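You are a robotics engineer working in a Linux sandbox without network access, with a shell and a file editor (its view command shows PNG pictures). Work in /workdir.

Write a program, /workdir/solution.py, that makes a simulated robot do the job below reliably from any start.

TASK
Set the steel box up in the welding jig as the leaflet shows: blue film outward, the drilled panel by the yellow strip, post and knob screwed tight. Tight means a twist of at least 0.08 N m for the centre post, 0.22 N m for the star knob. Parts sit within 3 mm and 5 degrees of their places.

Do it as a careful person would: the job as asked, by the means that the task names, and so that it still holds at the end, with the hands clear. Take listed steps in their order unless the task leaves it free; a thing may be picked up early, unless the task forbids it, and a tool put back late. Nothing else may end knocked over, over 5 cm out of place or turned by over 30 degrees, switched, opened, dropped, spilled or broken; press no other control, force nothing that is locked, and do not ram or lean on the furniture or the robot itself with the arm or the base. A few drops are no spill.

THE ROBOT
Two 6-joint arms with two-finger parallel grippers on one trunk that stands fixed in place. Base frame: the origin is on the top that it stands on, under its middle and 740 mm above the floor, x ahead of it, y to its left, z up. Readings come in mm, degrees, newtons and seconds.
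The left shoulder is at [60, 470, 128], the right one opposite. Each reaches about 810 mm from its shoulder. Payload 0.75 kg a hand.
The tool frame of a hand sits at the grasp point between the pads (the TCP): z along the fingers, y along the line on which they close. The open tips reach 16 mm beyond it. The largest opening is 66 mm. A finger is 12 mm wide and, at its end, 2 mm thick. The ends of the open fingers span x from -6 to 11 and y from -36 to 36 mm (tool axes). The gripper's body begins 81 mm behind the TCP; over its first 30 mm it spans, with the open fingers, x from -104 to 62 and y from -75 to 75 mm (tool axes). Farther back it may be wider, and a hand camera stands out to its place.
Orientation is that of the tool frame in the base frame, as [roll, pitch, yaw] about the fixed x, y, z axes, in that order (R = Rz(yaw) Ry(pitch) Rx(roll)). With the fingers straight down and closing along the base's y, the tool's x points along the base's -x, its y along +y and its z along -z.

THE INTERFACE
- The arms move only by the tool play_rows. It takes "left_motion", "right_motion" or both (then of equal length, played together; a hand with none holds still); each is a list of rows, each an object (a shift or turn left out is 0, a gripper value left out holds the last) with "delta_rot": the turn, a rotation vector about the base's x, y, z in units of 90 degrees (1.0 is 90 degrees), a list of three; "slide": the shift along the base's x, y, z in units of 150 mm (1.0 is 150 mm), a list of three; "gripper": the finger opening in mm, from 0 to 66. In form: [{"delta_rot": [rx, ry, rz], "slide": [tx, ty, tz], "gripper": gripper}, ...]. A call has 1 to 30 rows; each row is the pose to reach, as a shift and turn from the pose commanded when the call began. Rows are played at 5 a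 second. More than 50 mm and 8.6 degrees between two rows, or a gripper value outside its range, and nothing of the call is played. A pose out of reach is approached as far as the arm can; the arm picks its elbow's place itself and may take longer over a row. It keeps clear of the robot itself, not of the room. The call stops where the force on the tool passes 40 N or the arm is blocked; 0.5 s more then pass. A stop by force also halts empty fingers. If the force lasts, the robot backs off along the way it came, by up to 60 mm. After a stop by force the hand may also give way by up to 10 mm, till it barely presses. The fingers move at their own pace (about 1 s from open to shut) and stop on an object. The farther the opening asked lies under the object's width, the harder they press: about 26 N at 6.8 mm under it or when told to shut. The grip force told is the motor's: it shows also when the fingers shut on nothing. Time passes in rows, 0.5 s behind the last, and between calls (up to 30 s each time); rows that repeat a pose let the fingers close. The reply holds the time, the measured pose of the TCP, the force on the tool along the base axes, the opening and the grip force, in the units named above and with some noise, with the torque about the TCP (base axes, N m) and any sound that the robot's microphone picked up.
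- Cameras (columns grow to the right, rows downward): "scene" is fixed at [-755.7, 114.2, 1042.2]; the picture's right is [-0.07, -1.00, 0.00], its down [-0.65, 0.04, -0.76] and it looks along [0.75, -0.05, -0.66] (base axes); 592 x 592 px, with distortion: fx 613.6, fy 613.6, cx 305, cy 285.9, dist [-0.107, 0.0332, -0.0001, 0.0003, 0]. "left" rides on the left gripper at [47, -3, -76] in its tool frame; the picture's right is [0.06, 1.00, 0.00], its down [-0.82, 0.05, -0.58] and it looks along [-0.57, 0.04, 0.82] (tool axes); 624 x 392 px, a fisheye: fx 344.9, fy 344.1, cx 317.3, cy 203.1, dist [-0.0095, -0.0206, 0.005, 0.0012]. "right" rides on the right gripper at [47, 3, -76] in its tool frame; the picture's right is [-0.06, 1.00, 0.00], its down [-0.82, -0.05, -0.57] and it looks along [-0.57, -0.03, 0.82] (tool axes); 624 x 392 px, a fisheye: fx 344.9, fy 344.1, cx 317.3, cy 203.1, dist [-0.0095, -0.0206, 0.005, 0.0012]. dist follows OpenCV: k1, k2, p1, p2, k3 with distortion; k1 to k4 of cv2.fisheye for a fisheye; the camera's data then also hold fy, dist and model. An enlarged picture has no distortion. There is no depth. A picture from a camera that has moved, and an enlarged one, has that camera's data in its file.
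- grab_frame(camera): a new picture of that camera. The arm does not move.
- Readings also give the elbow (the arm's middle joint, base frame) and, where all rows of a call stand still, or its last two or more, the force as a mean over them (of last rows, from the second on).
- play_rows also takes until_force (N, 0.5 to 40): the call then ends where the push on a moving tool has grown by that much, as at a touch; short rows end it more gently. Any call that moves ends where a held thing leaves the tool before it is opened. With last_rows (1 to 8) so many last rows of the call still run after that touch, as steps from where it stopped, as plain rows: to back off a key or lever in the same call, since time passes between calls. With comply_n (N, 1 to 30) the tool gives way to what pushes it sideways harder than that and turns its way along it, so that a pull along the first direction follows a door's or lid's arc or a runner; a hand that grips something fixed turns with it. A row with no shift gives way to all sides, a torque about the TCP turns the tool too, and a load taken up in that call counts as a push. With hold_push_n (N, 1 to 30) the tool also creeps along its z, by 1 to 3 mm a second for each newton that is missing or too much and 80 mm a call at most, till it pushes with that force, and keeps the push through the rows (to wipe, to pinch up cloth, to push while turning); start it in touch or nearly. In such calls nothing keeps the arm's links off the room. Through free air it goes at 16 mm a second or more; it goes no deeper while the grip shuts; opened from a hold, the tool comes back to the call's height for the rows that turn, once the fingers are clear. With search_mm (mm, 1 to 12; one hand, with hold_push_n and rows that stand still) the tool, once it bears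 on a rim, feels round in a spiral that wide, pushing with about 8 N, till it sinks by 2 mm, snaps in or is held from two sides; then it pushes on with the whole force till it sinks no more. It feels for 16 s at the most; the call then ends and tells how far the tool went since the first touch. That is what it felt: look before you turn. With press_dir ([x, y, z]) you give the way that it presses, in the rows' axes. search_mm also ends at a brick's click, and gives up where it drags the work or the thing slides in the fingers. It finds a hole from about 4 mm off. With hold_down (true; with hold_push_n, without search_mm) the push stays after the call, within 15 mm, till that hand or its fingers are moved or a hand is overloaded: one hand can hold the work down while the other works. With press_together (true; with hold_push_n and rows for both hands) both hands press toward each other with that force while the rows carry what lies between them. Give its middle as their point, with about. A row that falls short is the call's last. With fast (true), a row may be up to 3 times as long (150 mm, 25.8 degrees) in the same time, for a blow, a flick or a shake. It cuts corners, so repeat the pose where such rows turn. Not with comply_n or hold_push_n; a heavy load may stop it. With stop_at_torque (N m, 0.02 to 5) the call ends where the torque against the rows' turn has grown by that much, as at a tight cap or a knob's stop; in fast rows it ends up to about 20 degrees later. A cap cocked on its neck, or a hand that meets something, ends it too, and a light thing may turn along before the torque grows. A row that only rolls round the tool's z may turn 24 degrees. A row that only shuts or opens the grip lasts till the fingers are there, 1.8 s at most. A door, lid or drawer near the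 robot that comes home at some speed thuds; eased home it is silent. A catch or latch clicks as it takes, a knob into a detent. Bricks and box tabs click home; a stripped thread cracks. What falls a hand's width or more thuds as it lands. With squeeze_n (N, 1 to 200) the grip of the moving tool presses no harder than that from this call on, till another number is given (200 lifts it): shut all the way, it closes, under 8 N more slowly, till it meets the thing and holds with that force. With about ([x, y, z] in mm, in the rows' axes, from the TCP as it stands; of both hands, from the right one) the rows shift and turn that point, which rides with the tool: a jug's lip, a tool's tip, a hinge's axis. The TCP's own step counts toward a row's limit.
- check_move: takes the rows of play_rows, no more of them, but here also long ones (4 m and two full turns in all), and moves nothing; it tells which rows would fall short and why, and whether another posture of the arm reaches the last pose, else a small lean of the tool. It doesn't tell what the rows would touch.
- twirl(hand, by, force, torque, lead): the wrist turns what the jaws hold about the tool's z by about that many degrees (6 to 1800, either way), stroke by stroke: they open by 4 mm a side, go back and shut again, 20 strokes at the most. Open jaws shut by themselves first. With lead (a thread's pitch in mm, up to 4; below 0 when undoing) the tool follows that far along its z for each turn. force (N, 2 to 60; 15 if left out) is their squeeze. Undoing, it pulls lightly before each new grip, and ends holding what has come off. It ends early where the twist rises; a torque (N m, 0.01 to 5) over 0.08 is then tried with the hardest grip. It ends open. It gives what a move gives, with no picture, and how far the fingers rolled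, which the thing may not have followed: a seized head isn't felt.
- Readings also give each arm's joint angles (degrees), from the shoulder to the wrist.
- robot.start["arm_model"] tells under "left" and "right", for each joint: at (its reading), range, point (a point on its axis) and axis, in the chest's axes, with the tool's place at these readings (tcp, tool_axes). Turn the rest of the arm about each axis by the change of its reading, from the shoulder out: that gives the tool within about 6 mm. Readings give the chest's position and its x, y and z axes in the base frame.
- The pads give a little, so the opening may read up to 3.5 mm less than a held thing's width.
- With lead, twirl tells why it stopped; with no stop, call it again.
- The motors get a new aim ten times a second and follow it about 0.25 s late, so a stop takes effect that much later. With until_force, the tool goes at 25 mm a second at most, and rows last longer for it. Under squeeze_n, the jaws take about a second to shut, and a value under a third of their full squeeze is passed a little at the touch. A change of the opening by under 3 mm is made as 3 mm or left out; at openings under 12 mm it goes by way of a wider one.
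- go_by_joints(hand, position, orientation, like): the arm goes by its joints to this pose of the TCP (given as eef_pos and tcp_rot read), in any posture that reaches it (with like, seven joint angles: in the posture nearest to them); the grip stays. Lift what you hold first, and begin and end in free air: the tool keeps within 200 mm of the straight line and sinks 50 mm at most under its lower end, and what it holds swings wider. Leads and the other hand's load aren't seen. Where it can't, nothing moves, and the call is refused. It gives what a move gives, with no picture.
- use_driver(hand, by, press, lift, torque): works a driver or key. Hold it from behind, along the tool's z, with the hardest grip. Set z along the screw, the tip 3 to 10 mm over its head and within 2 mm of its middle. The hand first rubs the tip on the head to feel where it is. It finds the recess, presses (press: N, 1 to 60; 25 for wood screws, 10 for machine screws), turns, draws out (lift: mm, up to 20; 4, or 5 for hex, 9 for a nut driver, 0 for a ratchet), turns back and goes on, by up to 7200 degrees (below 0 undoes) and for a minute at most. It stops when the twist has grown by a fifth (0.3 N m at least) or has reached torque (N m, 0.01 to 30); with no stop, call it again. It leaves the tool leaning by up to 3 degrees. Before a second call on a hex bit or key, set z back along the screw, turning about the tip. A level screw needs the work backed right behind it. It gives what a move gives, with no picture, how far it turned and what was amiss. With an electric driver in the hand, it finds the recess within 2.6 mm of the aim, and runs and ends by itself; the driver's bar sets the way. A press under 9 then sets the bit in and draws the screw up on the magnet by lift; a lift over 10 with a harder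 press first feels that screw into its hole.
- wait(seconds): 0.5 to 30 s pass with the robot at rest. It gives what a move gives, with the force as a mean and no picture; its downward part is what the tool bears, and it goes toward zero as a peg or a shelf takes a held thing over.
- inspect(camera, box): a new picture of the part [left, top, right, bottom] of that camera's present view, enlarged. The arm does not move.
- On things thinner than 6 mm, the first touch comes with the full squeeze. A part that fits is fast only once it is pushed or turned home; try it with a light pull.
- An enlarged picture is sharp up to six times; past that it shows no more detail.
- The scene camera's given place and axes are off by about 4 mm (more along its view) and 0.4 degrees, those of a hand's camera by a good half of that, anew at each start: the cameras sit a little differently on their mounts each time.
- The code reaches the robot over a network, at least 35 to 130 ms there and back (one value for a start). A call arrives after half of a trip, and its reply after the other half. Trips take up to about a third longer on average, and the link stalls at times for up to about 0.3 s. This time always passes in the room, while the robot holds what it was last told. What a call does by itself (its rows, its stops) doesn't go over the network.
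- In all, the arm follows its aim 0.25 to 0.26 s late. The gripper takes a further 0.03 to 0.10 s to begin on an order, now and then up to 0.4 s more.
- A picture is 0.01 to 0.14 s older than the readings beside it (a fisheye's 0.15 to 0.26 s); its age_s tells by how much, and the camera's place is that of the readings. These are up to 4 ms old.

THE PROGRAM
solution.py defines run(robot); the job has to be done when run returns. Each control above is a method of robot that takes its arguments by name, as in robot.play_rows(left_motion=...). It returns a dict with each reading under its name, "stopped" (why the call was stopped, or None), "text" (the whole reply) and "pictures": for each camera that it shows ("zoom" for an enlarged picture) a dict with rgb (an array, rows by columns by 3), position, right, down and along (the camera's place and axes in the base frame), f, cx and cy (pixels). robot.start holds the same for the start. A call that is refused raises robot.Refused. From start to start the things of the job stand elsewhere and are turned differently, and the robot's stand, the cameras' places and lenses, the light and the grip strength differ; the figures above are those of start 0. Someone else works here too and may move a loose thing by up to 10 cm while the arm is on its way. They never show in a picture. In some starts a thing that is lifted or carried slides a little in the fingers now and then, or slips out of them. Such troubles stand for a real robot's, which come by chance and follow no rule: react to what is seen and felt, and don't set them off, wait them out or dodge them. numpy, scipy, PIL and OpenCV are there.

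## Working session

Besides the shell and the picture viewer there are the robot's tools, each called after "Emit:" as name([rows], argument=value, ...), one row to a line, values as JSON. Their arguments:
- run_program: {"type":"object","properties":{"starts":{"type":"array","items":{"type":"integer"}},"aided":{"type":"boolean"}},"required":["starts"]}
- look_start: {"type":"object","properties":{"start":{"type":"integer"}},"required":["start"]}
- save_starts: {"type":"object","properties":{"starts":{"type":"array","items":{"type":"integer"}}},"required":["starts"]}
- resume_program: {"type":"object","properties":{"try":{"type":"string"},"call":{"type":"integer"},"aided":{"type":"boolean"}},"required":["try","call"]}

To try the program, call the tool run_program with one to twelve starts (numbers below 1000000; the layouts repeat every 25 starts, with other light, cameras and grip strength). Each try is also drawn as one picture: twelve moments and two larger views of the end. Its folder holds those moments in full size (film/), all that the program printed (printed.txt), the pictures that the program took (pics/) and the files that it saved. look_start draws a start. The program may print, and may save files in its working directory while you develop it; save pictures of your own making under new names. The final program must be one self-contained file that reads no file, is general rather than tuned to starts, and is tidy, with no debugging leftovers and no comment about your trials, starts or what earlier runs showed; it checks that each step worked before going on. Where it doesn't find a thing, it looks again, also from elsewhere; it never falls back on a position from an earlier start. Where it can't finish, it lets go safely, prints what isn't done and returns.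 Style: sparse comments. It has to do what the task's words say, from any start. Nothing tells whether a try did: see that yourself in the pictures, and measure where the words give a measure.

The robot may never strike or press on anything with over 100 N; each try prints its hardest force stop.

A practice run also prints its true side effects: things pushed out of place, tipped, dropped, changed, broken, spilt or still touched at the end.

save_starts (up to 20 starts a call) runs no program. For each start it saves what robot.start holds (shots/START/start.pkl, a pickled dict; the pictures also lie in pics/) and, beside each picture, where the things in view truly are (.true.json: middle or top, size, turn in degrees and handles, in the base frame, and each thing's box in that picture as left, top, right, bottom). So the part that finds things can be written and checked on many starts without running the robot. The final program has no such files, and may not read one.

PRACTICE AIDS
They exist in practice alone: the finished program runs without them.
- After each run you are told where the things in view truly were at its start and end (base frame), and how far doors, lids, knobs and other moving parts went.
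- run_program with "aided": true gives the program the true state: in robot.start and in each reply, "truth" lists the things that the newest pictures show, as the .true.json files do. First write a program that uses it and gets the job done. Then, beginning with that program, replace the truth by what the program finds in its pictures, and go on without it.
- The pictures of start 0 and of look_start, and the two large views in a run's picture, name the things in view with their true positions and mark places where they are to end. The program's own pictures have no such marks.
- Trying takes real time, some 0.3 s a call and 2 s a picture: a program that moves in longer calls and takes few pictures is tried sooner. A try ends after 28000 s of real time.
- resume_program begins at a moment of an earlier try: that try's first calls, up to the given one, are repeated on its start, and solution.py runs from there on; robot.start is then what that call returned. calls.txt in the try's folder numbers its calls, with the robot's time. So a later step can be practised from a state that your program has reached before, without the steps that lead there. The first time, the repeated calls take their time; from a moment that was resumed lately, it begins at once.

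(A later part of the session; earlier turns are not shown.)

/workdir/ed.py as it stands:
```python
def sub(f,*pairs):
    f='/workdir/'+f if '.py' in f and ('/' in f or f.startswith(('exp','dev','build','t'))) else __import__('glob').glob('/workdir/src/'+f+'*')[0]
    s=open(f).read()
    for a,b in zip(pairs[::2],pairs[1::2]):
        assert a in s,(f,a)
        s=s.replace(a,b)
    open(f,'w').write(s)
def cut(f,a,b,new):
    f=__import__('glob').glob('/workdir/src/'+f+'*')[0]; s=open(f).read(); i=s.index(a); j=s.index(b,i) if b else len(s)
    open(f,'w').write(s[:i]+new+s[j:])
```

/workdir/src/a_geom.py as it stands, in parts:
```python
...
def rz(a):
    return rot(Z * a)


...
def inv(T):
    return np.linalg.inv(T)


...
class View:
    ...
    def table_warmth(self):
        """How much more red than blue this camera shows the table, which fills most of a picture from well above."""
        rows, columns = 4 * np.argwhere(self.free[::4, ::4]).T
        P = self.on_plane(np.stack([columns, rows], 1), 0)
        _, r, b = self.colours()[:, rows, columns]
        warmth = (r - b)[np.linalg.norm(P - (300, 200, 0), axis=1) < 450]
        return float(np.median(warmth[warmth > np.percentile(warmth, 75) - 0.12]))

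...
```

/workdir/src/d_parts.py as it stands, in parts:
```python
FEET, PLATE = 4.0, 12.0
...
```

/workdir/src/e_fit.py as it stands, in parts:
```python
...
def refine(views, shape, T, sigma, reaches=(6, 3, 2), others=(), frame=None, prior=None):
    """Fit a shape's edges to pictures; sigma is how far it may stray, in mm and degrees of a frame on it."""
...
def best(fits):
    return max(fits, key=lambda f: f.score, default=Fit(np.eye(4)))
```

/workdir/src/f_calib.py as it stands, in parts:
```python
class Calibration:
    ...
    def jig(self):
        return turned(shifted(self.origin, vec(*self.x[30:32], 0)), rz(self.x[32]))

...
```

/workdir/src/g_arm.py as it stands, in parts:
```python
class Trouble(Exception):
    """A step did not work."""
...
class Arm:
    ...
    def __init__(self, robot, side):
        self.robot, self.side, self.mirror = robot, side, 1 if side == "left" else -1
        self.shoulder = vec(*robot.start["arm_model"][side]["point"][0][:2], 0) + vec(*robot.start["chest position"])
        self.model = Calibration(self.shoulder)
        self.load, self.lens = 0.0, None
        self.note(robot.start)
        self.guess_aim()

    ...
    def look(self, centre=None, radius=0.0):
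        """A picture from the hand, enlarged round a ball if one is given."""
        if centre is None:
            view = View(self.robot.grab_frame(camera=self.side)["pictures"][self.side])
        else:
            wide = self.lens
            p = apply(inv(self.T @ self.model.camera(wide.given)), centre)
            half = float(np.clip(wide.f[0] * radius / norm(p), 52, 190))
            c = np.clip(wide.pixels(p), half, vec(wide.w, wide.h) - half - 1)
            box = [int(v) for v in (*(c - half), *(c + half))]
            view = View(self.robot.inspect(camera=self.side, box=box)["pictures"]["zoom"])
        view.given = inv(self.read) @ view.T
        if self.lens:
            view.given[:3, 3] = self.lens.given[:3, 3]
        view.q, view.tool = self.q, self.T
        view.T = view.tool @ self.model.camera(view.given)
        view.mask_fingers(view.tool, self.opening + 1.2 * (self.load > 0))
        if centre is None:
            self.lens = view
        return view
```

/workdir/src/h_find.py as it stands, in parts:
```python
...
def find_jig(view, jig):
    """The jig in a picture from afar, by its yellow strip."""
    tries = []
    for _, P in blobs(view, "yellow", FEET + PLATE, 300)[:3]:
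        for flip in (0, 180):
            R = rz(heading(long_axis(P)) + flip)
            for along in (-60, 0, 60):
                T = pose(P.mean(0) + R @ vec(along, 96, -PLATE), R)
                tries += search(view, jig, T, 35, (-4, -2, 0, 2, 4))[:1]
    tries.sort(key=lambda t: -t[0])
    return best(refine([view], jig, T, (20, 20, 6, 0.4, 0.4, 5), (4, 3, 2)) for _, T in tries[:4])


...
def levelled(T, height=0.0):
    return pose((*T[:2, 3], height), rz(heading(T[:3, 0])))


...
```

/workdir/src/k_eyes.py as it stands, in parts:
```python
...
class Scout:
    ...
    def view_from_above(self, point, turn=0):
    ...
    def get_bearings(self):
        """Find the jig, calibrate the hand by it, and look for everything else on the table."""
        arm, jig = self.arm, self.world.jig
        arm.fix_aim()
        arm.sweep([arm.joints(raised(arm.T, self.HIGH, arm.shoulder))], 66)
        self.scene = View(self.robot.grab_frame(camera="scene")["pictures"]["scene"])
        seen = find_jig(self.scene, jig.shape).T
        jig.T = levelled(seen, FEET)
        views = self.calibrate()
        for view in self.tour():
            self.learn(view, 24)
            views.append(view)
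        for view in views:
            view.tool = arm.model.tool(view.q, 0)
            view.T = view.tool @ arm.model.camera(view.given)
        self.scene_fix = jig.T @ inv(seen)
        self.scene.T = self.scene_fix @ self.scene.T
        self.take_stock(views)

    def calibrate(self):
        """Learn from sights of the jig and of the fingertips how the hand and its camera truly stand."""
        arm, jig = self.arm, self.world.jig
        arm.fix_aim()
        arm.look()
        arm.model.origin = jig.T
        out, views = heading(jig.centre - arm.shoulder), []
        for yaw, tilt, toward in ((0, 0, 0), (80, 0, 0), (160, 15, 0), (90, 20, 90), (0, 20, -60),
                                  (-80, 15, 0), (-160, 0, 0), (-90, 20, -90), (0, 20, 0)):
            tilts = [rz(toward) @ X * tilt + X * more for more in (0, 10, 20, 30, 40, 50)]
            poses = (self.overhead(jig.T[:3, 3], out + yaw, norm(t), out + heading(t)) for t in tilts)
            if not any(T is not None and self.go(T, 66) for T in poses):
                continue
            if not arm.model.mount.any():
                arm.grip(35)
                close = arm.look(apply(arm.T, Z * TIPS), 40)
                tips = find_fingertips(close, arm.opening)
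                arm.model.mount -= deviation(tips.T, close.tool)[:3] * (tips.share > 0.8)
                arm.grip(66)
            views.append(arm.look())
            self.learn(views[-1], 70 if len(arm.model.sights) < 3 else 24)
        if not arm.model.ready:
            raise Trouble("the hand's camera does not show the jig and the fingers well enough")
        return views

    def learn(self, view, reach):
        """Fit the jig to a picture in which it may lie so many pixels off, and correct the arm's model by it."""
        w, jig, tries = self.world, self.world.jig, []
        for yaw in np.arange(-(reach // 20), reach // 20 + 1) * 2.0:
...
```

```bash
cd /workdir; cat src/j_plan.py src/i_world.py
```

```text
def lean(T):
    return angle(T[:3, 2], -Z)


def backed(T, distance):
    return T @ pose(-Z * distance)


def leans(poses, grips):
    """The tool's lean for each grip on a part in each of these poses."""
    return np.degrees(np.arccos(np.clip(-np.array([g.G[:3, 2] for g in grips]) @ np.array(poses)[:, 2, :3].T, -1, 1)))


Manner = collections.namedtuple("Manner", "steepest give step spin worst spots spares")
Plan = collections.namedtuple("Plan", "cost seat grip G opening")
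CAREFUL = Manner(steepest=61, give=0.0, step=7.5, spin=15, worst=2, spots=3, spares=((16, 0), (9, 0.7)))
BOLD = Manner(steepest=71, give=3.5, step=2.5, spin=5, worst=9, spots=7, spares=((16, 0), (9, 0.7), (34, 0.7)))


class Seat:
    """Where a part is to go: poses on a base, and the heights over them at which it has to enter something."""

    def __init__(self, base, poses, gates=(), hover=None, bulge=0.0, steepest=53, manner=CAREFUL):
        self.base, self.poses, self.gates, self.bulge, self.manner = base, poses, gates, bulge, manner
        self.hover = hover or max(gates, default=0) + 22
        self.steepest = steepest if base else manner.steepest
        self.trim = np.zeros(3)

    def goal(self, k):
        return self.poses[k] if self.base is None else self.base.T @ self.poses[k]

    def over(self, k, rise, aside=(0, 0)):
        return shifted(self.goal(k) @ pose((*aside, 0)), Z * rise + self.trim)


class Planner:
    """Weighs holds and places by the arm's reach and the room round the hand."""

    STANDOFF = 50.0

    def __init__(self, arm, world):
        self.arm, self.world = arm, world
        self.shunned = []

    def shun(self, T, penalty=4.0):
        """Make a pose dearer; from a penalty of 4 on it is not tried again."""
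        self.shunned.append((T, penalty))

    def hopeful(self, poses, steepest):
        """A quick test of many tool poses for their lean, the arm's length and the table."""
        wrists = poses[..., :3, 3] - HAND * poses[..., :3, 2] - self.arm.shoulder
        lowest = (poses[..., 2, :3] @ CORNERS.T).min(-1) + poses[..., 2, 3]
        return ((poses[..., 2, 2] < -math.cos(math.radians(steepest))) & (lowest > -2)
                & (np.linalg.norm(wrists, axis=-1) < UPPER + FORE + 20))

    def strain(self, poses, obstacles, opening, load, give):
        """How awkward it is to go through these poses; infinite where it cannot be done."""
        balls, reach, room, postures = hand_points(opening, give), 30.0, 25.0, []
        for T in poses:
            room = min(room, obstacles.around(T, balls, limit=25))
            if room < 6.2:
                return math.inf
            postures.append(self.arm.model.joints(T, load))
            reach = min(reach, self.arm.slack(postures[-1]))
            if reach < 0.3:
                return math.inf
        if np.ptp(postures, axis=0).max() > 40 or obstacles.around_arm(postures[0], self.arm.shoulder) < 10:
            return math.inf
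        penalty = sum(penalty for T, penalty in self.shunned if (gap(poses[0], T) < vec(12, 7)).all())
        bend = 0.5 * (40 / postures[0][2]) ** 2 + (max(0, postures[0][2] - 125) / 14) ** 2
        return bend + 5 / (1.5 + reach) + 3 / (room - 5) + (lean(poses[0]) / 40) ** 2 + (penalty if penalty < 4 else math.inf)

    def standoff(self, T):
        return shifted(backed(T, self.STANDOFF), Z * lean(T) / 4)

    def lift(self, part):
        """How far a part has to go straight up to be free of the others."""
        post = self.world.post
        aside = norm((part.centre - self.world.jig.centre)[:2])
        if part in self.world.panels and aside < 110:
            return 85.0
        return max(25.0, apply(post.T, Z * 125)[2] - part.T[2, 3]) if post.base and aside < 8 else 25.0

    def taking(self, part, T, width, obstacles, manner):
        """The cost of taking a part with the tool at T, and the opening to come with."""
        if self.arm.slack(self.arm.model.joints(shifted(T, Z * 25), part.mass)) > 0:
            way = [T, backed(T, 12), backed(T, 25), self.standoff(T)]
            for spare, extra in manner.spares:
                opening = min(66.0, width + spare)
                cost = self.strain(way, obstacles, opening, 0.0, manner.give)
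                if cost < math.inf:
                    return cost + extra, opening
        return math.inf, 66.0

    def placing(self, part, G, width, seat, obstacles):
        """The cost of the best of a seat's poses for a part held in this way, and that pose's number."""
        poses = np.array([seat.goal(k) @ G for k in range(len(seat.poses))])
        opening, options = min(66.0, width + 8), [(math.inf, 0)]
        for k in np.flatnonzero(self.hopeful(poses, seat.steepest + 2)):
            T = poses[k]
            if (lean(T) / 40) ** 2 + 0.6 < min(options)[0]:
                if seat.base is None:
                    # Where the fingers reach the table first, the part is let go that little above it.
                    T = shifted(T, Z * np.clip(1.5 - apply(T, hand_points(opening)[:, :3])[:, 2].min(), 0, 4))
                way = [T, backed(T, 20), self.standoff(T), shifted(T, Z * 15), shifted(T, Z * seat.hover)]
                options.append((self.strain(way, obstacles, opening, part.mass, seat.manner.give), k))
        return min(options)

    def takes_well(self, part, T, grips, useful, most):
        """Whether a part that lay at T could be taken by a useful one of these grips, at a bearable cost."""
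        here, part.T = part.T, T
        around = self.world.surroundings(part)
        part.T = here
        poses = T @ part.spins() @ np.array([g.G for g in grips])[:, None]
        return any(useful(i) and self.taking(part, poses[i, j], grips[i].width, around, CAREFUL)[0] < most
                   for i, j in sorted(np.argwhere(self.hopeful(poses, 56)), key=lambda ij: poses[tuple(ij)][2, 2]))

    def stopovers(self, part, goal=None, count=None, bringer=None):
        """Seats where a part can be taken anew for its goal, in the first so many of its rests; then with less room to spare."""
        w = self.world
        if part in w.panels:
            yield Seat(w.rack, [slot @ pose(R=rz(a)) for slot in w.free_slots() for a in (0, 180)], (18,), hover=95)
            return
        spots = [spot for spot in w.bare_spots(part) if norm(spot - (bringer or self.arm).shoulder) < 660]
        obstacles, grips = w.obstacles(part), part.grips(CAREFUL)

        def serving(R):
            T = part.lying(R, Z)
            return [g for g in grips if lean(T @ g.G) < 56 and min(apply(T @ g.G, PALM)[:, 2]) > 9]

        @functools.cache
        def reaches_goal(i):
            return not goal or self.placing(part, upright[i].G, upright[i].width, goal, obstacles)[0] < 8

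        upright = serving(UPRIGHT)
        for manner, (R, _) in itertools.product((CAREFUL, BOLD), part.rests[:count]):
            poses = [part.lying(rz(a) @ R, spot) for spot in spots[:manner.spots] for a in ANY_WAY]
            poses = [P for P in poses if obstacles.around(P, with_radius(part.skin, 0), table=False) > 12]
            if R is UPRIGHT:
                poses = [P for P in poses if self.takes_well(part, P, upright, reaches_goal, 4.5 if manner is CAREFUL else 8)]
            elif manner is CAREFUL:
                onward = serving(ON_SIDE) if R[2, 2] < -0.2 else upright
                poses = [P for P in poses if self.takes_well(part, P, onward, lambda i: True, 6)]
            spins = part.spins()[:1] if R is UPRIGHT else part.spins()[::3]
            yield Seat(None, [P @ S for P in poses for S in spins], manner=manner)

    def choose(self, part, seat):
        """The best plan to take a part for a seat, with G the tool's pose on the part as it lies; or None."""
        around, without = self.world.surroundings(part), self.world.obstacles(part)
        grips, spins = part.grips(seat.manner), part.spins(seat.manner.spin)
        if not seat.poses:
            return None
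        holds = spins @ np.array([g.coming for g in grips])[:, None]
        first = np.where(self.hopeful(part.T @ holds, seat.manner.steepest), leans(part.T @ spins, grips), math.inf)
        last = leans([seat.goal(k) for k in range(len(seat.poses))], grips).min(1)
        ends = [g.cost for g in grips] + np.where(last > seat.steepest, math.inf, (last / 40) ** 2)
        bounds = ends + (first.min(1) / 40) ** 2 + 1.2
        plan = Plan(math.inf, seat, None, None, None)
        for i in np.argsort(bounds):
            if bounds[i] >= plan.cost:
                break
            grip = grips[i]
            cost, opening, j = min((*self.taking(part, part.T @ holds[i, j], grip.width, around, seat.manner), j)
                                   for j in np.flatnonzero(first[i] < math.inf))
            if cost + ends[i] + 0.6 < plan.cost:
                cost += grip.cost + self.placing(part, grip.G, grip.width, seat, without)[0]
                plan = min(plan, Plan(cost, seat, grip, holds[i, j], opening), key=lambda p: p.cost)
        return plan if plan.grip else None


def loft(sections, step):
    """Points on the skin of a body given as rectangles (z, x0, x1, y0, y1), with its first end."""
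    points = []
    for a, b in zip(sections, sections[1:]):
        for z, x0, x1, y0, y1 in np.linspace(a, b, 1 + math.ceil(abs(a[0] - b[0]) / step)):
            x, y = np.meshgrid(np.linspace(x0, x1, 1 + math.ceil((x1 - x0) / step)),
                               np.linspace(y0, y1, 1 + math.ceil((y1 - y0) / step)))
            skin = np.ones(x.shape, bool)
            skin[1:-1, 1:-1] = not points
            points.append(np.stack([x[skin], y[skin], 0 * x[skin] + z], 1))
    return np.vstack(points)


def with_radius(P, r):
    return np.hstack([P, np.full((len(P), 1), r)])


FINGER = np.vstack([loft([(16, -3, 7.2, 0, 2), (-2, -9, 13, 1.5, 10)], 4.5),
                    loft([(-7, -11, 15, 2, 12.5), (-38, -22, 26, 4, 27), (-66, -20, 22, 5, 27)], 9)])
PALM = np.vstack([loft([(-73, -27, 27, -78, 78), (-105, -30, 30, -78, 78)], 10),
                  loft([(-115, -30, 30, -30, 30), (-170, -35, 35, -35, 35)], 18),
                  loft([(-81, -104, -55, -24, 24), (-135, -104, -55, -24, 24)], 12),
                  loft([(-105, -45, -35, -15, 15), (-135, -45, -35, -15, 15)], 10),
                  loft([(-71, 48, 55, -12, 12), (-83, 39, 63, -12, 12), (-98, 30, 52, -12, 12)], 8)])
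CORNERS = PALM[ConvexHull(PALM).vertices]
NIMBLE = 5.0


@functools.lru_cache(64)
def hand_points(opening, give=0.0):
    """Balls that make up the hand; the fingers may come nearer to things than the rest."""
    finger = FINGER + Y * opening / 2
    return np.vstack([with_radius(np.vstack([finger, finger * (1, -1, 1)]), -NIMBLE), with_radius(PALM, -give)])


class World:
    """What is known to stand on the table."""

    def __init__(self, shoulder):
        self.shoulder = shoulder
        trunk, feet, (x, y) = Shape(), Shape(), shoulder[:2]
        trunk.drums += [(0, 0, 50, 0, 110), (0, 0, 28, 0, 1100)]
        feet.drums += [(x, side * y, r, 0, height) for side in (1, -1) for r, height in ((105, 25), (62, 150))]
        self.trunk, self.feet = Thing("trunk", trunk, T=np.eye(4)), Thing("feet", feet, T=np.eye(4))
        self.jig, self.leaflet = Thing("jig", make_jig()), Thing("leaflet", make_leaflet())
        self.rack, self.board = Thing("panel rack", make_rack()), Thing("peg board", make_board(), "tan")
        self.post, self.cover, self.knob = new_post(), new_cover(), new_knob()
        self.ring = new_disc("purge ring", "ochre", 0.1, 21, 10.45, 14)
        self.washer = new_disc("washer", "white", 0.02, 15, 5.85, 10)
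        self.blocks = [new_block() for _ in range(4)]
        self.drilled, self.plain = new_panel("drilled panel", 75, True), new_panel("long panel", 75)
        self.short = [new_panel("short panel", 50) for _ in range(2)]
        self.panels = [self.drilled, self.plain] + self.short
        self.parts = [self.post, self.ring, *self.blocks, *self.panels, self.cover, self.washer, self.knob]
        self.ground = [vec(x, y), vec(x, -y)]

    def known(self, *skip):
        things = [self.trunk, self.jig, self.leaflet, self.rack, self.board] + self.parts
        return [t for t in things if t.T is not None and t not in skip]

    def stack(self, base):
        """The jig or the rack, with the parts in it."""
        return [base] + [p for p in self.parts if p.base is base]

    def group(self, base):
        return Group([(t.shape, inv(base.T) @ t.T) for t in self.stack(base)])

    def move(self, base, T):
        D = T @ inv(base.T)
        for thing in self.stack(base):
            thing.T = D @ thing.T

    def rebase(self, T):
        """Change over to the frame in which the jig has this pose; each arm reckons in one of its own."""
        D = T @ inv(self.jig.T)
        for thing in [self.trunk, self.jig, self.leaflet, self.rack, self.board] + self.parts:
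            thing.T, thing.last = (None if U is None else D @ U for U in (thing.T, thing.last))

    def lose(self, thing):
        thing.last, thing.T, thing.base, thing.relaid = thing.T, None, None, False

    def free_slots(self):
        taken = [apply(inv(self.rack.T), p.centre)[0] for p in self.stack(self.rack)[1:]]
        return [pose((x, 0, 10), rz(90)) for x in RACK_SLOTS if all(abs(x - t) > 20 for t in taken)]

    def obstacles(self, *skip):
        return Obstacles(self.known(*skip), self.feet)

    def surroundings(self, part):
        """Everything, with the table at the height at which a part is seen to lie on it."""
        low = part.lowest(part.T)
        return Obstacles(self.known(), self.feet, low * (abs(low) < 2.5))

    def screens(self, *skip):
        return [(t.shape, t.T) for t in self.known(*skip) + [self.feet]]

    def tops(self, thing):
        """What a thing may come to lie on, with the heights."""
        tops = [(self.board, 12.0), (self.jig, FEET + PLATE)] + [(self.cover, FEET + PLATE + 77)] * bool(self.cover.base)
        return [(base, top) for base, top in tops if base.T is not None and base is not thing]

    def levels(self, spot, thing):
        """The heights of what a thing near this spot may lie on."""
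        levels = [0.0]
        for base, top in self.tops(thing):
            beyond = (np.abs(apply(inv(base.T), spot)) - base.skin.max(0))[:2].max()
            levels = levels * int(beyond > -25) + [top] * int(beyond < 15)
        return levels

    def bare_spots(self, part):
        """Places with room between things that were seen on the table, the handiest first."""
        table, obstacles = cv2.convexHull(np.float32(self.ground)), self.obstacles(part)
        options, spots = [], []
        for distance, bearing in itertools.product(range(270, 601, 30), range(-82, 41, 4)):
            spot = self.shoulder * (1, 1, 0) + rz(bearing) @ X * distance
            room = obstacles.distance(vec(*spot[:2], 15, 0.7 * part.radius)[None], table=False, limit=110)
            if room > 12 and cv2.pointPolygonTest(table, (float(spot[0]), float(spot[1])), True) > 0:
                options.append((abs(distance - 390) / 5 + max(0, -45 - bearing) - room, spot))
        for _, spot in sorted(options, key=lambda o: o[0]):
            spots += [spot] * all(norm(spot - other) > 80 for other in spots)
        return spots


class Obstacles:
    def __init__(self, things, feet, table=0.0):
        self.table = table
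        frames, halves, rounds = [], [], []
        for thing in things + [feet]:
            for T, half, is_round in thing.shape.solids:
                frames.append(thing.T @ T)
                halves.append(half)
                rounds.append(is_round)
        frames = np.array(frames)
        self.R, self.centre, self.half, self.round = frames[:, :3, :3], frames[:, :3, 3], np.array(halves), np.array(rounds)
        self.extent = (np.abs(self.R) @ self.half[..., None])[..., 0]
        self.foreign = np.arange(len(frames)) < len(frames) - len(feet.shape.drums)

    def distance(self, balls, table=True, among=True, limit=40.0):
        """The least gap between the balls and anything else, up to a limit."""
        P, r = balls[:, :3], balls[:, 3]
        least = min(limit, float((P[:, 2] - r).min()) - self.table) if table else limit
        reach = self.extent + limit + r.max()
        near = ((self.centre - reach < P.max(0)) & (self.centre + reach > P.min(0))).all(1) & among
        for k in np.flatnonzero(near):
            close = (np.abs(P - self.centre[k]) < reach[k]).all(1)
            if close.any():
                Q = np.abs((P[close] - self.centre[k]) @ self.R[k])
                if self.round[k]:
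                    Q = np.stack([np.hypot(Q[:, 0], Q[:, 1]), 0 * Q[:, 0], Q[:, 2]], 1)
                Q -= self.half[k]
                d = np.linalg.norm(np.maximum(Q, 0), axis=1) + np.minimum(Q.max(1), 0)
                least = min(least, float((d - r[close]).min()))
        return least

    def around(self, T, balls, **options):
        return self.distance(np.hstack([apply(T, balls[:, :3]), balls[:, 3:]]), **options)

    def around_arm(self, q, shoulder):
        points = chain(q, shoulder)[0]
        links = [with_radius(np.linspace(points[1], points[2], 9)[2:], 42),
                 with_radius(np.linspace(points[2], points[3], 9), 48)]
        return self.distance(np.vstack(links), among=self.foreign)


def raised(T, height, shoulder):
    """The pose at least so high, drawn in where the arm is too short for it."""
    T = shifted(T, Z * max(0.0, height - T[2, 3]))
    w = T[:3, 3] - HAND * T[:3, 2] - shoulder
    room = math.sqrt(max(585 ** 2 - w[2] ** 2, 0))
    return shifted(T, -unit(w * (1, 1, 0)) * max(0.0, norm(w[:2]) - room))


def route(arm, obstacles, start, end, balls, margin=14.0):
    """Corners in joint space of a free way between two postures, or None. It also keeps over any low stray thing."""
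    def clearance(q):
        T = arm.model.tool(q, arm.load)
        return vec(obstacles.around(T, balls), obstacles.around_arm(q, arm.shoulder), apply(T, balls[:, :3])[:, 2].min() - 28)

    def passable(a, b):
        n = math.ceil(max(np.abs(b - a) * (0.55, 0.55, 0.45, 0.25, 0.25, 0.15)))
        first, last = clearance(a) - 1, clearance(b) - 1
        return all((clearance(a + (b - a) * s) >= np.minimum(margin, np.minimum(first + 4 * n * s, last + 4 * n * (1 - s)))).all()
                   for s in np.random.default_rng(0).permutation(np.linspace(0, 1, n + 2)[1:-1]))

    def over(q, height):
        return backward(raised(forward(q, arm.shoulder), height, arm.shoulder), arm.shoulder)

    def hub(q, height):
        middle = backward(pose(arm.shoulder * (1, 1, 0) + (320, 0, height), downward(0)), arm.shoulder)
        return vec(q[0], *middle[1:5], q[5])

    ways = [[]]
    for height in (110, 140, 175, 215, 260, 330):
        a, b = over(start, height), over(end, height)
        ways += [[b], [a], [a, b]]
    for height in (215, 260, 330):
        a, b = over(start, height), over(end, height)
        ways += [[a, hub(start, height), b], [a, hub(end, height), b], [a, hub(start, height), hub(end, height), b],
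                 [hub(start, height), hub(end, height)]]
    for way in ways:
        if all(arm.slack(q) > min(1, arm.slack(start), arm.slack(end)) - 0.5 for q in way):
            corners = [start] + [q for q in way if min(norm(q - start), norm(q - end)) > 0.01] + [end]
            if all(clearance(q).min() >= margin for q in corners[1:-1]) and all(map(passable, corners, corners[1:])):
                return corners[1:]
    return None
```

```bash
cd /workdir; cp -r src backups/11; python3 - <<'E'
from ed import *
sub('g_arm', '''        self.load, self.lens = 0.0, None
''', '''        self.load, self.lens, self.warmth = 0.0, None, None
''', '''        view.q, view.tool = self.q, self.T
''', '''        view.q, view.tool, view.warmth = self.q, self.T, self.warmth
''')
sub('h_find', '''    """The jig in a picture from afar, by its yellow strip."""''', '''    """The jig's pose in a picture from afar, by its yellow strip; or None."""''',
'''    return best(refine([view], jig, T, (20, 20, 6, 0.4, 0.4, 5), (4, 3, 2)) for _, T in tries[:4])
''', '''    fit = best(refine([view], jig, T, (20, 20, 6, 0.4, 0.4, 5), (4, 3, 2)) for _, T in tries[:4])
    return fit.T if fit.share > 0.5 and fit.count > 200 else None
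''')
sub('k_eyes', '''        seen = find_jig(self.scene, jig.shape).T
        jig.T = levelled(seen, FEET)
''', '''        seen = find_jig(self.scene, jig.shape)
        arm.look()
        jig.T = levelled(self.seek_jig() if seen is None else seen, FEET)
''', '''        self.scene_fix = jig.T @ inv(seen)
''', '''        self.scene_fix = np.eye(4) if seen is None else jig.T @ inv(seen)
''', '''    def calibrate(self):
''', '''    def seek_jig(self):
        for turn, bearing in itertools.product((0, 70), (-45, -15, -75)):
            for view in self.view_from_above(self.arm.shoulder * (1, 1, 0) + rz(bearing) @ X * 300, turn):
                T = find_jig(view, self.world.jig.shape)
                if T is not None:
                    return T
        raise Trouble("the jig is not to be found")

    def calibrate(self):
''', '''            raise Trouble("the hand's camera does not show the jig and the fingers well enough")
        return views
''', '''            raise Trouble("the hand's camera does not show the jig and the fingers well enough")
        arm.warmth = float(np.median([view.table_warmth() for view in views]))
        for view in views:
            view.warmth = arm.warmth
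        return views
''')
E
cat src/z_dev.py; cat src/b_kin.py; cat src/d_things.py
```

```text
import pickle, time, traceback, sys
LOG = []
np.set_printoptions(precision=2, suppress=True, linewidth=200)
_look, _note = Arm.look, Arm.note
TAG = ['']; NOW = [0.0]; CELL = [None]; CALLS = [0]; TRUTH = []
_out = open('say.txt', 'w')
def _fmt(a):
    if isinstance(a, Thing): return a.name + ('(lost)' if a.T is None else '(%.0f,%.0f,%.1f t%.0f y%.0f)' % (*a.centre, angle(a.T[:3, 2], Z), heading(a.T[:3, 0])))
    if isinstance(a, np.ndarray): return '[' + ' '.join('%.1f' % v for v in a.ravel()) + ']'
    if isinstance(a, tuple): return ' '.join(map(_fmt, a))
    if isinstance(a, float): return '%.2f' % a
    return str(a)
def say(*a, loud=False):
    s = '%.0f v%d ' % (NOW[0], sum(e['kind'] == 'view' for e in LOG) - 1) + _fmt(a)
    _out.write(s + '\n'); _out.flush()
    if loud: print(s)
    c = CELL[0]
    if c is not None:
        for e in LOG[::-1]:
            if e['kind'] == 'view':
                if c.held and e.get('tool') is not None and gap(e['tool'], c.arm.T)[0] < 0.5: c.held.T = c.arm.T @ inv(c.G)
                if abs(e['t'] - NOW[0]) < 0.01 or 'after' not in e: e['after'] = [None if t.T is None else t.T.copy() for t in allthings(c.world)]
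                break
def allthings(w): return [w.jig, w.leaflet, w.rack, w.board] + w.parts
def keep(v, tag=None, arm=None):
    c = CELL[0]
    LOG.append(dict(kind='view', tag=tag or TAG[0], rgb=cv2.imencode('.png', v.rgb)[1], T=v.T, f=v.f, c=v.c, dist=v.dist, fisheye=v.fisheye, q=getattr(v, 'q', None), tool=getattr(v, 'tool', None),
                    given=getattr(v, 'given', None), opening=arm and arm.opening, t=NOW[0], load=arm and arm.load, G=c and c.G, held=c and c.held and c.world.parts.index(c.held),
                    before=c and [None if t.T is None else t.T.copy() for t in allthings(c.world)]))
def _look2(self, *a, **k):
    v = _look(self, *a, **k); keep(v, None, self)
    return v
def _note2(self, r):
    _note(self, r); NOW[0] = r['t']
    if True:
        LOG.append(dict(kind='move', side=self.side, tag=TAG[0], t=r['t'], q=self.q, goal=getattr(self, 'goal', None), way=getattr(self, 'way', None), bias=getattr(self, 'bias', None), load=self.load,
                        T=self.T, F=r[self.side+'_force'], M=r[self.side+'_moment'], opening=self.opening, grip=r[self.side+'_grip_force'], stopped=r['stopped'], text=r['text']))
        if r['stopped'] or 'out of reach' in r['text'] or 'sound' in r['text'].lower(): say('REPLY', r['stopped'], ' | '.join(l for l in r['text'].splitlines() if not l.startswith(('left', 'right', 'chest', 't:')))[:400])
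_send = Arm.send
def _send2(self, *a, **k):
    r = _send(self, *a, **k)
    if LOG[-1]['kind'] == 'move': LOG[-1]['aim'] = self.aim; LOG[-1]['rows'] = len(a[0])
    return r
Arm.look, Arm.note, Arm.send = _look2, _note2, _send2
_init = Scout.__init__
def _init2(self, *a):
    _init(self, *a); CELL[0] = self
Scout.__init__ = _init2
def dump(**k):
    c = CELL[0]
    pickle.dump(dict(log=LOG, x=c.arm.model.x, mount=c.arm.model.mount, jig=c.world.jig.T, end=[t.T for t in allthings(c.world)], **k), open('log.pkl', 'wb'))
SEEN = []
def _watch(r):
    c = CELL[0]
    for t in r.get('truth', []):
        p = vec(*t['centre']); key = t['name']
        if c and c.held and norm(p - apply(c.arm.T @ inv(c.G), c.held.middle)) < 30 and key.split()[-1] == c.held.name.split()[-1]:
            if TAG[0] != 'screw': _out.write('   HELD %s %s y%.0f t%.0f\n' % (key, _fmt(p), t['yaw'], t['tilt']))
            continue
        same = [s for s in SEEN if s[0] == key]
        if not any(norm(s[1] - p) < 1.5 and abs(wrap(s[2] - t['yaw'])) < 2 and abs(s[3] - t['tilt']) < 2 for s in same):
            SEEN[:] = [s for s in SEEN if not (s[0] == key and norm(s[1] - p) < 15)] + [(key, p, t['yaw'], t['tilt'])]
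            if TAG[0] not in ('calib', ''): _out.write('   TRUTH %s %s y%.0f t%.0f\n' % (key, _fmt(p), t['yaw'], t['tilt']))
    return r
class Spy:
    def __init__(s, robot): s.r = robot
    def __getattr__(s, k):
        a = getattr(s.r, k)
        return (lambda **kw: _watch(a(**kw))) if k in ('grab_frame', 'inspect') else a
_run = run
def run(robot):
    _watch(robot.start); t0 = time.time(); _run(Spy(robot)); import resource; print('real %.0f s, sim %.0f s, cpu %.0f s, peak %.0f MB' % (time.time() - t0, NOW[0], time.process_time(), resource.getrusage(0).ru_maxrss / 1e3))
def truth(c, part):
    r = c.robot.r.grab_frame(camera='left') if 'truth' in c.robot.start else {}
    return str([(t['centre'], t['yaw'], t['tilt']) for t in r.get('truth', []) if t['name'].split()[-1] == part.name.split()[-1]])


UPPER, FORE, HAND = 305.85, 300.0, 199.7
CRANK = 11.23
# The first two joints are held to where the left arm clears its own base.
LOW = vec(-76, -45, 17, -175, 8, -175)
HIGH = vec(62, 70 + CRANK, 178 - CRANK, 175, 126, 175)
AXES = (Z, Y, Y, Z, Y, Z)
LINKS = (0, UPPER, FORE, 0, 0, HAND)


def chain(q, shoulder):
    """Joint points, joint axes and the tool's pose."""
    R, p, points, axes = np.eye(3), shoulder, [], []
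    for a, axis, length in zip(q, AXES, LINKS):
        points.append(p)
        axes.append(R @ axis)
        R = R @ rot(axis * a)
        p = p + R[:, 2] * length
    return np.array(points), np.array(axes), pose(p, R)


def forward(q, shoulder):
    return chain(q, shoulder)[2]


def backward(T, shoulder, clamp=False):
    """Elbow-up joint angles for a tool pose, or None where it is too far."""
    w = T[:3, 3] - HAND * T[:3, 2] - shoulder
    d = float(np.clip(norm(w), 60, UPPER + FORE - 0.5))
    if d != norm(w) and not clamp:
        return None
    bend = math.degrees(math.acos((d * d - UPPER ** 2 - FORE ** 2) / (2 * UPPER * FORE)))
    lift = angle(w, Z) - math.degrees(math.acos((d * d + UPPER ** 2 - FORE ** 2) / (2 * UPPER * d)))
    M = (rz(heading(w)) @ rot(Y * (lift + bend))).T @ T[:3, :3]
    return vec(heading(w), lift, bend, heading(M[:, 2]), angle(M[:, 2], Z), heading((-M[2, 0], M[2, 1])))


def downward(yaw, lean=0.0, toward=0.0):
    """Tool axes with the camera looking along yaw and the fingers leaning toward a heading."""
    return rot(rz(toward) @ Y * -lean) @ rz(yaw) @ np.diag([-1.0, 1.0, -1.0])


ANY_WAY = range(0, 360, 15)
UPRIGHT, ON_SIDE, ON_END, OVERTURNED = np.eye(3), rot(X * 90), rot(Y * 90), rot(X * 180)


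class Thing:
    """Rests are the ways a thing can lie, the handiest first, each with the turn after which it looks the same again."""

    def __init__(self, name, shape, colour=None, rests=((UPRIGHT, 180),), T=None):
        self.name, self.shape, self.colour, self.rests, self.T = name, shape, colour, rests, T
        self.base, self.last, self.relaid, self.not_at = None, None, False, []
        self.skin = shape.skin(6.0)
        self.middle = (self.skin.min(0) + self.skin.max(0)) / 2
        self.radius = float(np.linalg.norm(self.skin - self.middle, axis=1).max())

    @property
    def centre(self):
        return apply(self.T, self.middle)

    def askew(self, T):
        """By how much its axis leans more than in the nearest rest."""
        return min((angle(T[:3, 2], Z) - angle(R[:, 2], Z) for R, _ in self.rests), key=abs)

    def lowest(self, T):
        return float(apply(T, self.skin)[:, 2].min())

    def lying(self, R, place, level=0.0):
        """The pose with these axes in which the thing touches a level, with its middle over a place."""
        return pose((*(place[:2] - (R @ self.middle)[:2]), level - (self.skin @ R[2]).min()), R)


Grip = collections.namedtuple("Grip", "G coming width play cost")


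class Handle:
    """Two faces to pinch, with the tips so deep past their middle. The cost says how much less sure than others the hold is.
    Fingers that come askew turn the part as they shut."""

    def __init__(self, middle, across, width, depth, cost=0.0, flips=(1,), skew=0 * Z):
        self.middle, self.across, self.depth, self.flips = vec(*middle), across, depth, flips
        self.width, self.cost, self.skew = width, cost, skew

    def grips(self, step):
        """Holds from all directions square to the closing line; G is the tool's pose in the part's frame."""
        turns = Rotation.from_rotvec(np.outer(np.arange(0, 360, step), self.across), degrees=True).as_matrix()
        ahead = X if self.across[2] else Z
        for flip in self.flips:
            for R in turns @ np.stack([np.cross(flip * self.across, ahead), flip * self.across, ahead], 1):
                G = pose(self.middle - R @ (PAD, 0, TIPS - self.depth), R)
                yield Grip(G, turned(G, rot(self.skew), self.middle), self.width, 2.5 + norm(self.skew) / 2, self.cost)


class Part(Thing):
    def __init__(self, name, shape, colour, mass, handles, rests, period=360):
        super().__init__(name, shape, colour, rests)
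        self.mass, self.handles, self.period = mass, handles, period

    def spins(self, step=15):
        """The turns about its axis that leave it the same."""
        return np.array([pose(R=rz(a)) for a in range(0, 360, max(step, self.period))])

    @property
    def rest(self):
        """The number of the rest that is most like its pose."""
        return int(np.argmin([min(angle((self.T @ S)[2, :3], R[2]) for S in self.spins()) for R, _ in self.rests]))

    def grips(self, manner):
        return [grip for handle in self.handles if handle.cost < manner.worst for grip in handle.grips(manner.step)]


def new_post():
    handles = [Handle((0, 0, 56), Y, 16, 9), Handle((0, 0, 50), Y, 16, 3.5, 1)]
    return Part("centre post", make_post(), "grey", 0.13, handles, [(UPRIGHT, 1), (ON_END, 360)], 1)


def new_disc(name, colour, mass, outer, mouth, height):
    handles = [Handle((0, 0, height / 2 + 1 + rise), Y, 2 * outer, 4, 0.3 * rise) for rise in range(4)]
    handles += [Handle((0, 0, height - rise), Y, 2 * outer, 3, 3) for rise in (1, 2.5)]
    return Part(name, make_disc(outer, mouth, height), colour, mass, handles, [(UPRIGHT, 1)], 1)


def new_block():
    both = (1, -1)
    handles = [Handle((0, -11.5, 19.5), Y, 18, 6, 0, both), Handle((0, -11.5, 22), Y, 18, 6, 0.5, both),
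               Handle((0, -6, 12), X, 56, 7, 1.5, both), Handle((0, -11.5, 17), X, 56, 7, 1.5, both),
               Handle((0, -8, 6), X, 56, 4, 1.9, both), Handle((0, 0, 5), Y, 41, 3, 1.9, both)]
    handles += [Handle((x, -11.5, 22), Y, 18, 6, 2 + abs(x) / 15 + abs(skew) / 8, both, Z * skew)
                for x in (0, -15, 15) for skew in (0, -12, 12, -24, 24)]
    rests = [UPRIGHT, ON_SIDE, ON_END, ON_END.T, OVERTURNED, rot(X * -142)]
    return Part("slotted block", make_block(), "red", 0.09, handles, [(R, 360) for R in rests])


def new_panel(name, half, drilled=False):
    handles = [Handle((x, 0, 63), Y, 2, 8, abs(x) / 20, (1, -1)) for x in (0, -20, 20)]
    return Part(name, make_panel(half, drilled), "blue", half * 0.0022, handles, [(ON_SIDE, 180)])


def new_cover():
    handles = [Handle((0, 0, 19.5 + rise), rz(a) @ Y, 24, 7, cost) for a in ANY_WAY for rise, cost in ((0, 0), (3, 0.5), (5, 2))]
    return Part("cover", make_cover(), "grey", 0.36, handles, [(UPRIGHT, 180)], 180)


def new_knob():
    handles = [Handle((0, 0, 17.5), X, 40, 6), Handle((0, 0, 17.5), Y, 33.5, 6, 1), Handle((0, 0, 15.5), X, 40, 3, 1)]
    handles += [Handle((0, 0, 17.5), X, 40, 5, 1 + abs(skew) / 8, skew=Y * skew) for skew in (-12, 12, -24, 24, -36, 36)]
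    handles += [Handle((0, 0, 3 - abs(skew) / 9), X, 19, 2.5, 2.2 + abs(skew) / 12, skew=Y * skew) for skew in range(-18, 19, 6)]
    handles += [Handle((0, 0, 12), Z, 23.7, 5, 3 + abs(skew) / 8, (1, -1), Y * skew) for skew in (0, -15, 15, -30, 30)]
    rests = [(UPRIGHT, 60), (rot(X * 55.5), 360), (ON_SIDE, 360), (OVERTURNED, 60)]
    return Part("star knob", make_knob(), "black", 0.04, handles, rests, 60)
```

```bash
cd /workdir; grep -n -i "washer" runs/042_start92/say.txt | head -40; grep -n "" runs/042_start92/say.txt | sed -n '/plan washer/,+25p' | head -70
```

```text
40:58 v17 found washer(774,225,4.4 t0 y0)
95:277 v24 review washer(774,225,4.4 t0 y0) 0.84 63 [-0.9 1.2 0.0 -0.0 -0.2 0.0]
454:814 v99 plan washer(773,227,4.4 t0 y0) cost 10.7 width 30 opening 46 lean 57 BOLD 0.9 [-12.7 77.8 24.9 -46.8 30.9 59.9]
456:850 v100 review washer(773,227,4.4 t0 y0) 0.85 134 [-1.4 1.4 -0.3 -0.2 -0.3 0.0]
461:867 v100 TROUBLE the washer was missed
463:870 v100 plan washer(772,228,4.1 t1 y-40) cost 11.8 width 30 opening 46 lean 58 BOLD 0.9 [-12.6 77.0 26.9 -49.0 30.0 62.3]
465:   TRUTH thrust washer [789.0 221.0 5.0] y39 t0
466:902 v101 review washer(772,228,4.1 t1 y-40) 0.85 134 [13.4 0.6 0.0 -0.1 0.3 40.0]
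467:902 v101 TROUBLE the washer cannot be taken where it lies
472:948 v104 found washer(785,217,4.4 t0 y-0)
473:948 v104 TROUBLE the washer cannot be taken where it lies
478:992 v107 found washer(786,216,4.4 t0 y-0)
479:992 v107 TROUBLE the washer cannot be taken where it lies
484:1035 v110 found washer(783,218,4.4 t0 y0)
485:1035 v110 TROUBLE the washer cannot be taken where it lies
490:1079 v113 found washer(785,217,4.4 t0 y-0)
491:1079 v113 TROUBLE the washer cannot be taken where it lies
496:1123 v116 found washer(784,218,4.4 t0 y0)
497:1123 v116 TROUBLE the washer cannot be taken where it lies
502:1167 v119 found washer(785,217,4.4 t0 y-0)
503:1167 v119 TROUBLE the washer cannot be taken where it lies
508:1210 v122 found washer(785,218,4.4 t0 y0)
509:1210 v122 TROUBLE the washer cannot be taken where it lies
514:1254 v125 found washer(784,218,4.4 t0 y0)
515:1254 v125 TROUBLE the washer cannot be taken where it lies
520:1298 v128 found washer(784,218,4.4 t0 y0)
521:1298 v128 TROUBLE the washer cannot be taken where it lies
526:1341 v131 found washer(785,217,4.4 t0 y-0)
527:1341 v131 TROUBLE the washer cannot be taken where it lies
532:1385 v134 found washer(785,218,4.4 t0 y0)
454:814 v99 plan washer(773,227,4.4 t0 y0) cost 10.7 width 30 opening 46 lean 57 BOLD 0.9 [-12.7 77.8 24.9 -46.8 30.9 59.9]
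455:814 v99 go 2
456:850 v100 review washer(773,227,4.4 t0 y0) 0.85 134 [-1.4 1.4 -0.3 -0.2 -0.3 0.0]
457:857 v100 creep 1.90 6.81 [1.3 -1.5 -0.6 1.3 1.0 1.2]
458:858 v100 creep -1.68 -4.74 [1.2 3.2 -5.7 -1.2 3.0 -3.1]
459:864 v100 at grip [-0.2 -0.8 -1.7 -0.2 0.2 0.1]
460:865 v100 gripped 0.00 [-0.5 -1.8 -0.9 -0.2 -0.1 -0.3]
461:867 v100 TROUBLE the washer was missed
462:867 v100 recover 46.20 False
463:870 v100 plan washer(772,228,4.1 t1 y-40) cost 11.8 width 30 opening 46 lean 58 BOLD 0.9 [-12.6 77.0 26.9 -49.0 30.0 62.3]
464:870 v100 go 2
465:   TRUTH thrust washer [789.0 221.0 5.0] y39 t0
466:902 v101 review washer(772,228,4.1 t1 y-40) 0.85 134 [13.4 0.6 0.0 -0.1 0.3 40.0]
467:902 v101 TROUBLE the washer cannot be taken where it lies
468:902 v101 recover 46.20 False
469:936 v101 go 1
470:938 v102 go 1
471:942 v103 go 1
472:948 v104 found washer(785,217,4.4 t0 y-0)
473:948 v104 TROUBLE the washer cannot be taken where it lies
474:948 v104 recover 65.90 False
475:979 v104 go 1
476:983 v105 go 1
477:986 v106 go 1
478:992 v107 found washer(786,216,4.4 t0 y-0)
479:992 v107 TROUBLE the washer cannot be taken where it lies
```

```bash
cd /workdir; ls -d runs/*start{17,42,67,92} 2>/dev/null; for d in $(ls -d runs/*start{17,42,67,92} 2>/dev/null); do echo == $d; grep -A9 "plan washer" $d/say.txt | head -30 | cut -c1-170; done; cat mv.py; python3 mv.py 042_start92 845 868
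```

```text
runs/028_start17
runs/029_start17
runs/033_start17
runs/035_start42
runs/042_start92
== runs/028_start17
== runs/029_start17
== runs/033_start17
710 v94 plan washer(776,223,4.4 t0 y0) cost 11.6 width 30 opening 46 lean 57 BOLD 0.9 [-13.0 79.6 21.5 -44.5 32.1 57.2]
710 v94 go 3
735 v95 review washer(776,223,4.4 t0 y0) 0.90 141 [0.1 1.8 0.1 -0.3 -0.3 -0.0]
738 v95 creep -0.96 7.87 [0.4 0.4 0.5 1.4 0.2 1.3]
739 v95 creep -1.05 -3.14 [2.1 2.6 -2.4 -1.2 1.8 -2.1]
741 v95 at grip [0.1 -0.5 -0.4 -0.3 0.3 -0.7]
742 v95 gripped 28.20 [1.3 0.5 0.3 -0.2 0.1 -0.5]
744 v95 lifted [0.6 2.8 -4.6 0.7 0.2 0.3] 28.20
744 v95 go 2
750 v96 in hand washer 0.80 99 [-0.5 -0.1 -0.3 0.3 -0.5 -0.5]
--
758 v96 plan washer(360,481,5.8 t1 y-44) cost 2.3 width 30 opening 46 lean 0  [2.2 15.0 117.6 -0.6 47.0 94.0]
758 v96 go 2
   TRUTH thrust washer [361.0 481.0 5.0] y15 t0
766 v97 review washer(360,481,5.8 t1 y-44) 0.77 111 [1.3 -1.7 -0.6 0.1 -0.0 0.0]
771 v97 creep -0.47 1.19 [-0.0 0.4 0.8 0.1 -1.5 0.1]
772 v97 creep -0.76 -0.45 [0.9 0.4 -0.2 0.2 0.2 -0.4]
774 v97 at grip [0.5 0.1 -0.2 0.1 0.3 0.2]
775 v97 gripped 28.20 [-0.8 -0.7 -0.2 0.0 0.6 -0.2]
777 v97 lifted [-1.2 -0.1 0.4 -0.2 -0.0 -0.2] 28.20
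777 v97 go 2
== runs/035_start42
799 v99 plan washer(777,225,4.4 t0 y0) cost 11.6 width 30 opening 46 lean 57 BOLD 0.9 [-12.8 79.5 21.7 -44.9 32.3 57.4]
799 v99 go 3
812 v100 review washer(777,225,4.4 t0 y0) 0.83 130 [-1.3 0.9 0.1 -0.3 -0.2 -0.0]
817 v100 creep 0.53 7.62 [1.5 -1.2 0.5 1.1 0.6 1.0]
818 v100 creep 0.79 8.03 [2.4 -1.3 0.9 1.8 1.0 2.0]
821 v100 at grip [0.4 -0.8 0.8 -0.0 -0.4 0.1]
822 v100 gripped 27.90 [1.2 -0.4 1.8 0.2 -0.6 -0.0]
824 v100 lifted [-0.1 -1.4 0.8 -0.4 -0.1 -0.2] 27.90
824 v100 go 2
830 v101 in hand washer 0.83 106 [2.1 -0.2 4.7 0.1 2.3 -0.2]
--
841 v101 plan washer(359,480,5.4 t1 y-90) cost 2.3 width 30 opening 46 lean 0  [1.8 14.7 117.9 0.3 47.3 138.3]
841 v101 go 2
   TRUTH thrust washer [361.0 480.0 5.0] y15 t0
848 v102 review washer(359,480,5.4 t1 y-90) 0.77 111 [1.4 -0.2 -0.4 -0.1 0.0 -0.0]
854 v102 creep 1.14 2.43 [-0.7 -0.5 -1.4 -0.1 -0.9 -0.3]
856 v102 creep 0.43 0.40 [-0.2 -0.5 -0.9 -0.1 -2.0 -0.4]
857 v102 at grip [0.0 -0.4 -0.3 -0.1 -0.2 -0.3]
858 v102 gripped 28.80 [0.9 -0.6 -0.3 -0.1 0.1 -0.3]
860 v102 lifted [0.3 0.1 0.1 -0.0 -0.1 0.0] 28.80
860 v102 go 2
== runs/042_start92
814 v99 plan washer(773,227,4.4 t0 y0) cost 10.7 width 30 opening 46 lean 57 BOLD 0.9 [-12.7 77.8 24.9 -46.8 30.9 59.9]
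814 v99 go 2
850 v100 review washer(773,227,4.4 t0 y0) 0.85 134 [-1.4 1.4 -0.3 -0.2 -0.3 0.0]
857 v100 creep 1.90 6.81 [1.3 -1.5 -0.6 1.3 1.0 1.2]
858 v100 creep -1.68 -4.74 [1.2 3.2 -5.7 -1.2 3.0 -3.1]
864 v100 at grip [-0.2 -0.8 -1.7 -0.2 0.2 0.1]
865 v100 gripped 0.00 [-0.5 -1.8 -0.9 -0.2 -0.1 -0.3]
867 v100 TROUBLE the washer was missed
867 v100 recover 46.20 False
870 v100 plan washer(772,228,4.1 t1 y-40) cost 11.8 width 30 opening 46 lean 58 BOLD 0.9 [-12.6 77.0 26.9 -49.0 30.0 62.3]
870 v100 go 2
   TRUTH thrust washer [789.0 221.0 5.0] y39 t0
902 v101 review washer(772,228,4.1 t1 y-40) 0.85 134 [13.4 0.6 0.0 -0.1 0.3 40.0]
902 v101 TROUBLE the washer cannot be taken where it lies
902 v101 recover 46.20 False
936 v101 go 1
938 v102 go 1
942 v103 go 1
948 v104 found washer(785,217,4.4 t0 y-0)
from dev import *
L=loadlog(sys.argv[1]); a,b=map(float,sys.argv[2:4])
for e in L['log']:
    if e['kind']=='move' and a<=e['t']<=b: print('%.1f'%e['t'],e.get('rows'),'q',e['q'].round(1),'q-goal',(e['q']-e['goal']).round(2),'bias',e['bias'].round(1),'F',np.round(e['F']),e['opening'],e['stopped'] or '')
849.9 27 q [-10.7  63.1  46.2 -56.7  28.3  71.6] q-goal [ 0.09  0.35 -0.67  1.14  0.05 -1.61] bias [ 0.   0.1  0.  -0.   0.   0.2] F [3. 0. 1.] 45.9 
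852.8 4 q [-11.5  70.   38.5 -56.3  28.1  71. ] q-goal [ 0.13  0.16 -0.33  0.23  0.19 -0.23] bias [ 0.   0.1  0.  -0.   0.   0.2] F [-8.  2.  2.] 45.9 
854.1 3 q [-11.5  70.7  38.1 -57.4  28.4  71.6] q-goal [ 0.09  0.42 -0.53  0.68  0.31 -0.79] bias [ 0.   0.1  0.  -0.   0.   0.2] F [-2.  0.  1.] 45.9 
855.4 3 q [-11.5  70.6  38.2 -58.5  28.   72.6] q-goal [ 0.09  0.01  0.05 -0.27 -0.13 -0.01] bias [ 0.   0.2 -0.1  0.3  0.2 -0.2] F [-3. -0.  0.] 45.9 
856.6 3 q [-11.5  73.5  33.8 -58.4  29.3  72.7] q-goal [ 0.09 -0.45  0.72 -0.1  -0.38  0.24] bias [ 0.   0.2 -0.1  0.2  0.1 -0.2] F [-8.  2.  2.] 45.9 
857.8 3 q [-14.2  73.6  33.8 -51.6  22.3  65.8] q-goal [-0.2  -0.03  0.04 -0.95 -0.26  0.96] bias [ 0.   0.2 -0.1  0.2  0.1 -0.2] F [ 6. -1. -3.] 45.9 
858.9 2 q [-12.6  76.9  26.7 -48.2  30.2  61.9] q-goal [ 0.03 -0.12 -0.18  0.82  0.15 -0.44] bias [ 0.   0.2 -0.1  0.2  0.1 -0.2] F [-7.  2.  2.] 45.9 
860.0 3 q [-12.5  76.8  26.8 -47.8  30.9  61.7] q-goal [ 0.04 -0.16  0.03  0.21  0.35  0.26] bias [ 0.   0.2 -0.1  0.2  0.1 -0.2] F [-5.  0. -0.] 45.9 
861.2 3 q [-12.5  76.9  26.8 -48.5  30.2  61.8] q-goal [ 0.08 -0.    0.04 -0.42 -0.31  0.31] bias [ 0.   0.2 -0.1  0.3  0.3 -0. ] F [ 0. -1. -1.] 45.9 
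862.4 3 q [-12.5  76.7  27.2 -48.7  30.3  61.9] q-goal [ 0.03 -0.2   0.41  0.06 -0.09 -0.1 ] bias [ 0.   0.2 -0.1  0.1  0.1  0.1] F [ 1.  1. -1.] 45.9 
863.5 3 q [-12.5  76.8  27.  -48.9  30.1  62.6] q-goal [ 0.06 -0.05 -0.09 -0.12 -0.09  0.46] bias [ 0.   0.2 -0.1  0.1  0.1  0.1] F [ 2.  0. -1.] 45.9 
865.3 3 q [-12.5  76.8  27.  -48.2  29.9  61.6] q-goal [ 0.04 -0.04 -0.1   0.57 -0.24 -0.55] bias [ 0.   0.2 -0.1  0.   0.1  0.3] F [ 1.  1. -1.] 0.0 
867.1 3 q [-12.6  76.7  27.1 -48.6  29.9  61.6] q-goal [ 0.02 -0.1  -0.05  0.23 -0.28 -0.49] bias [ 0.   0.2 -0.1  0.   0.1  0.3] F [4. 0. 0.] 46.2 
```

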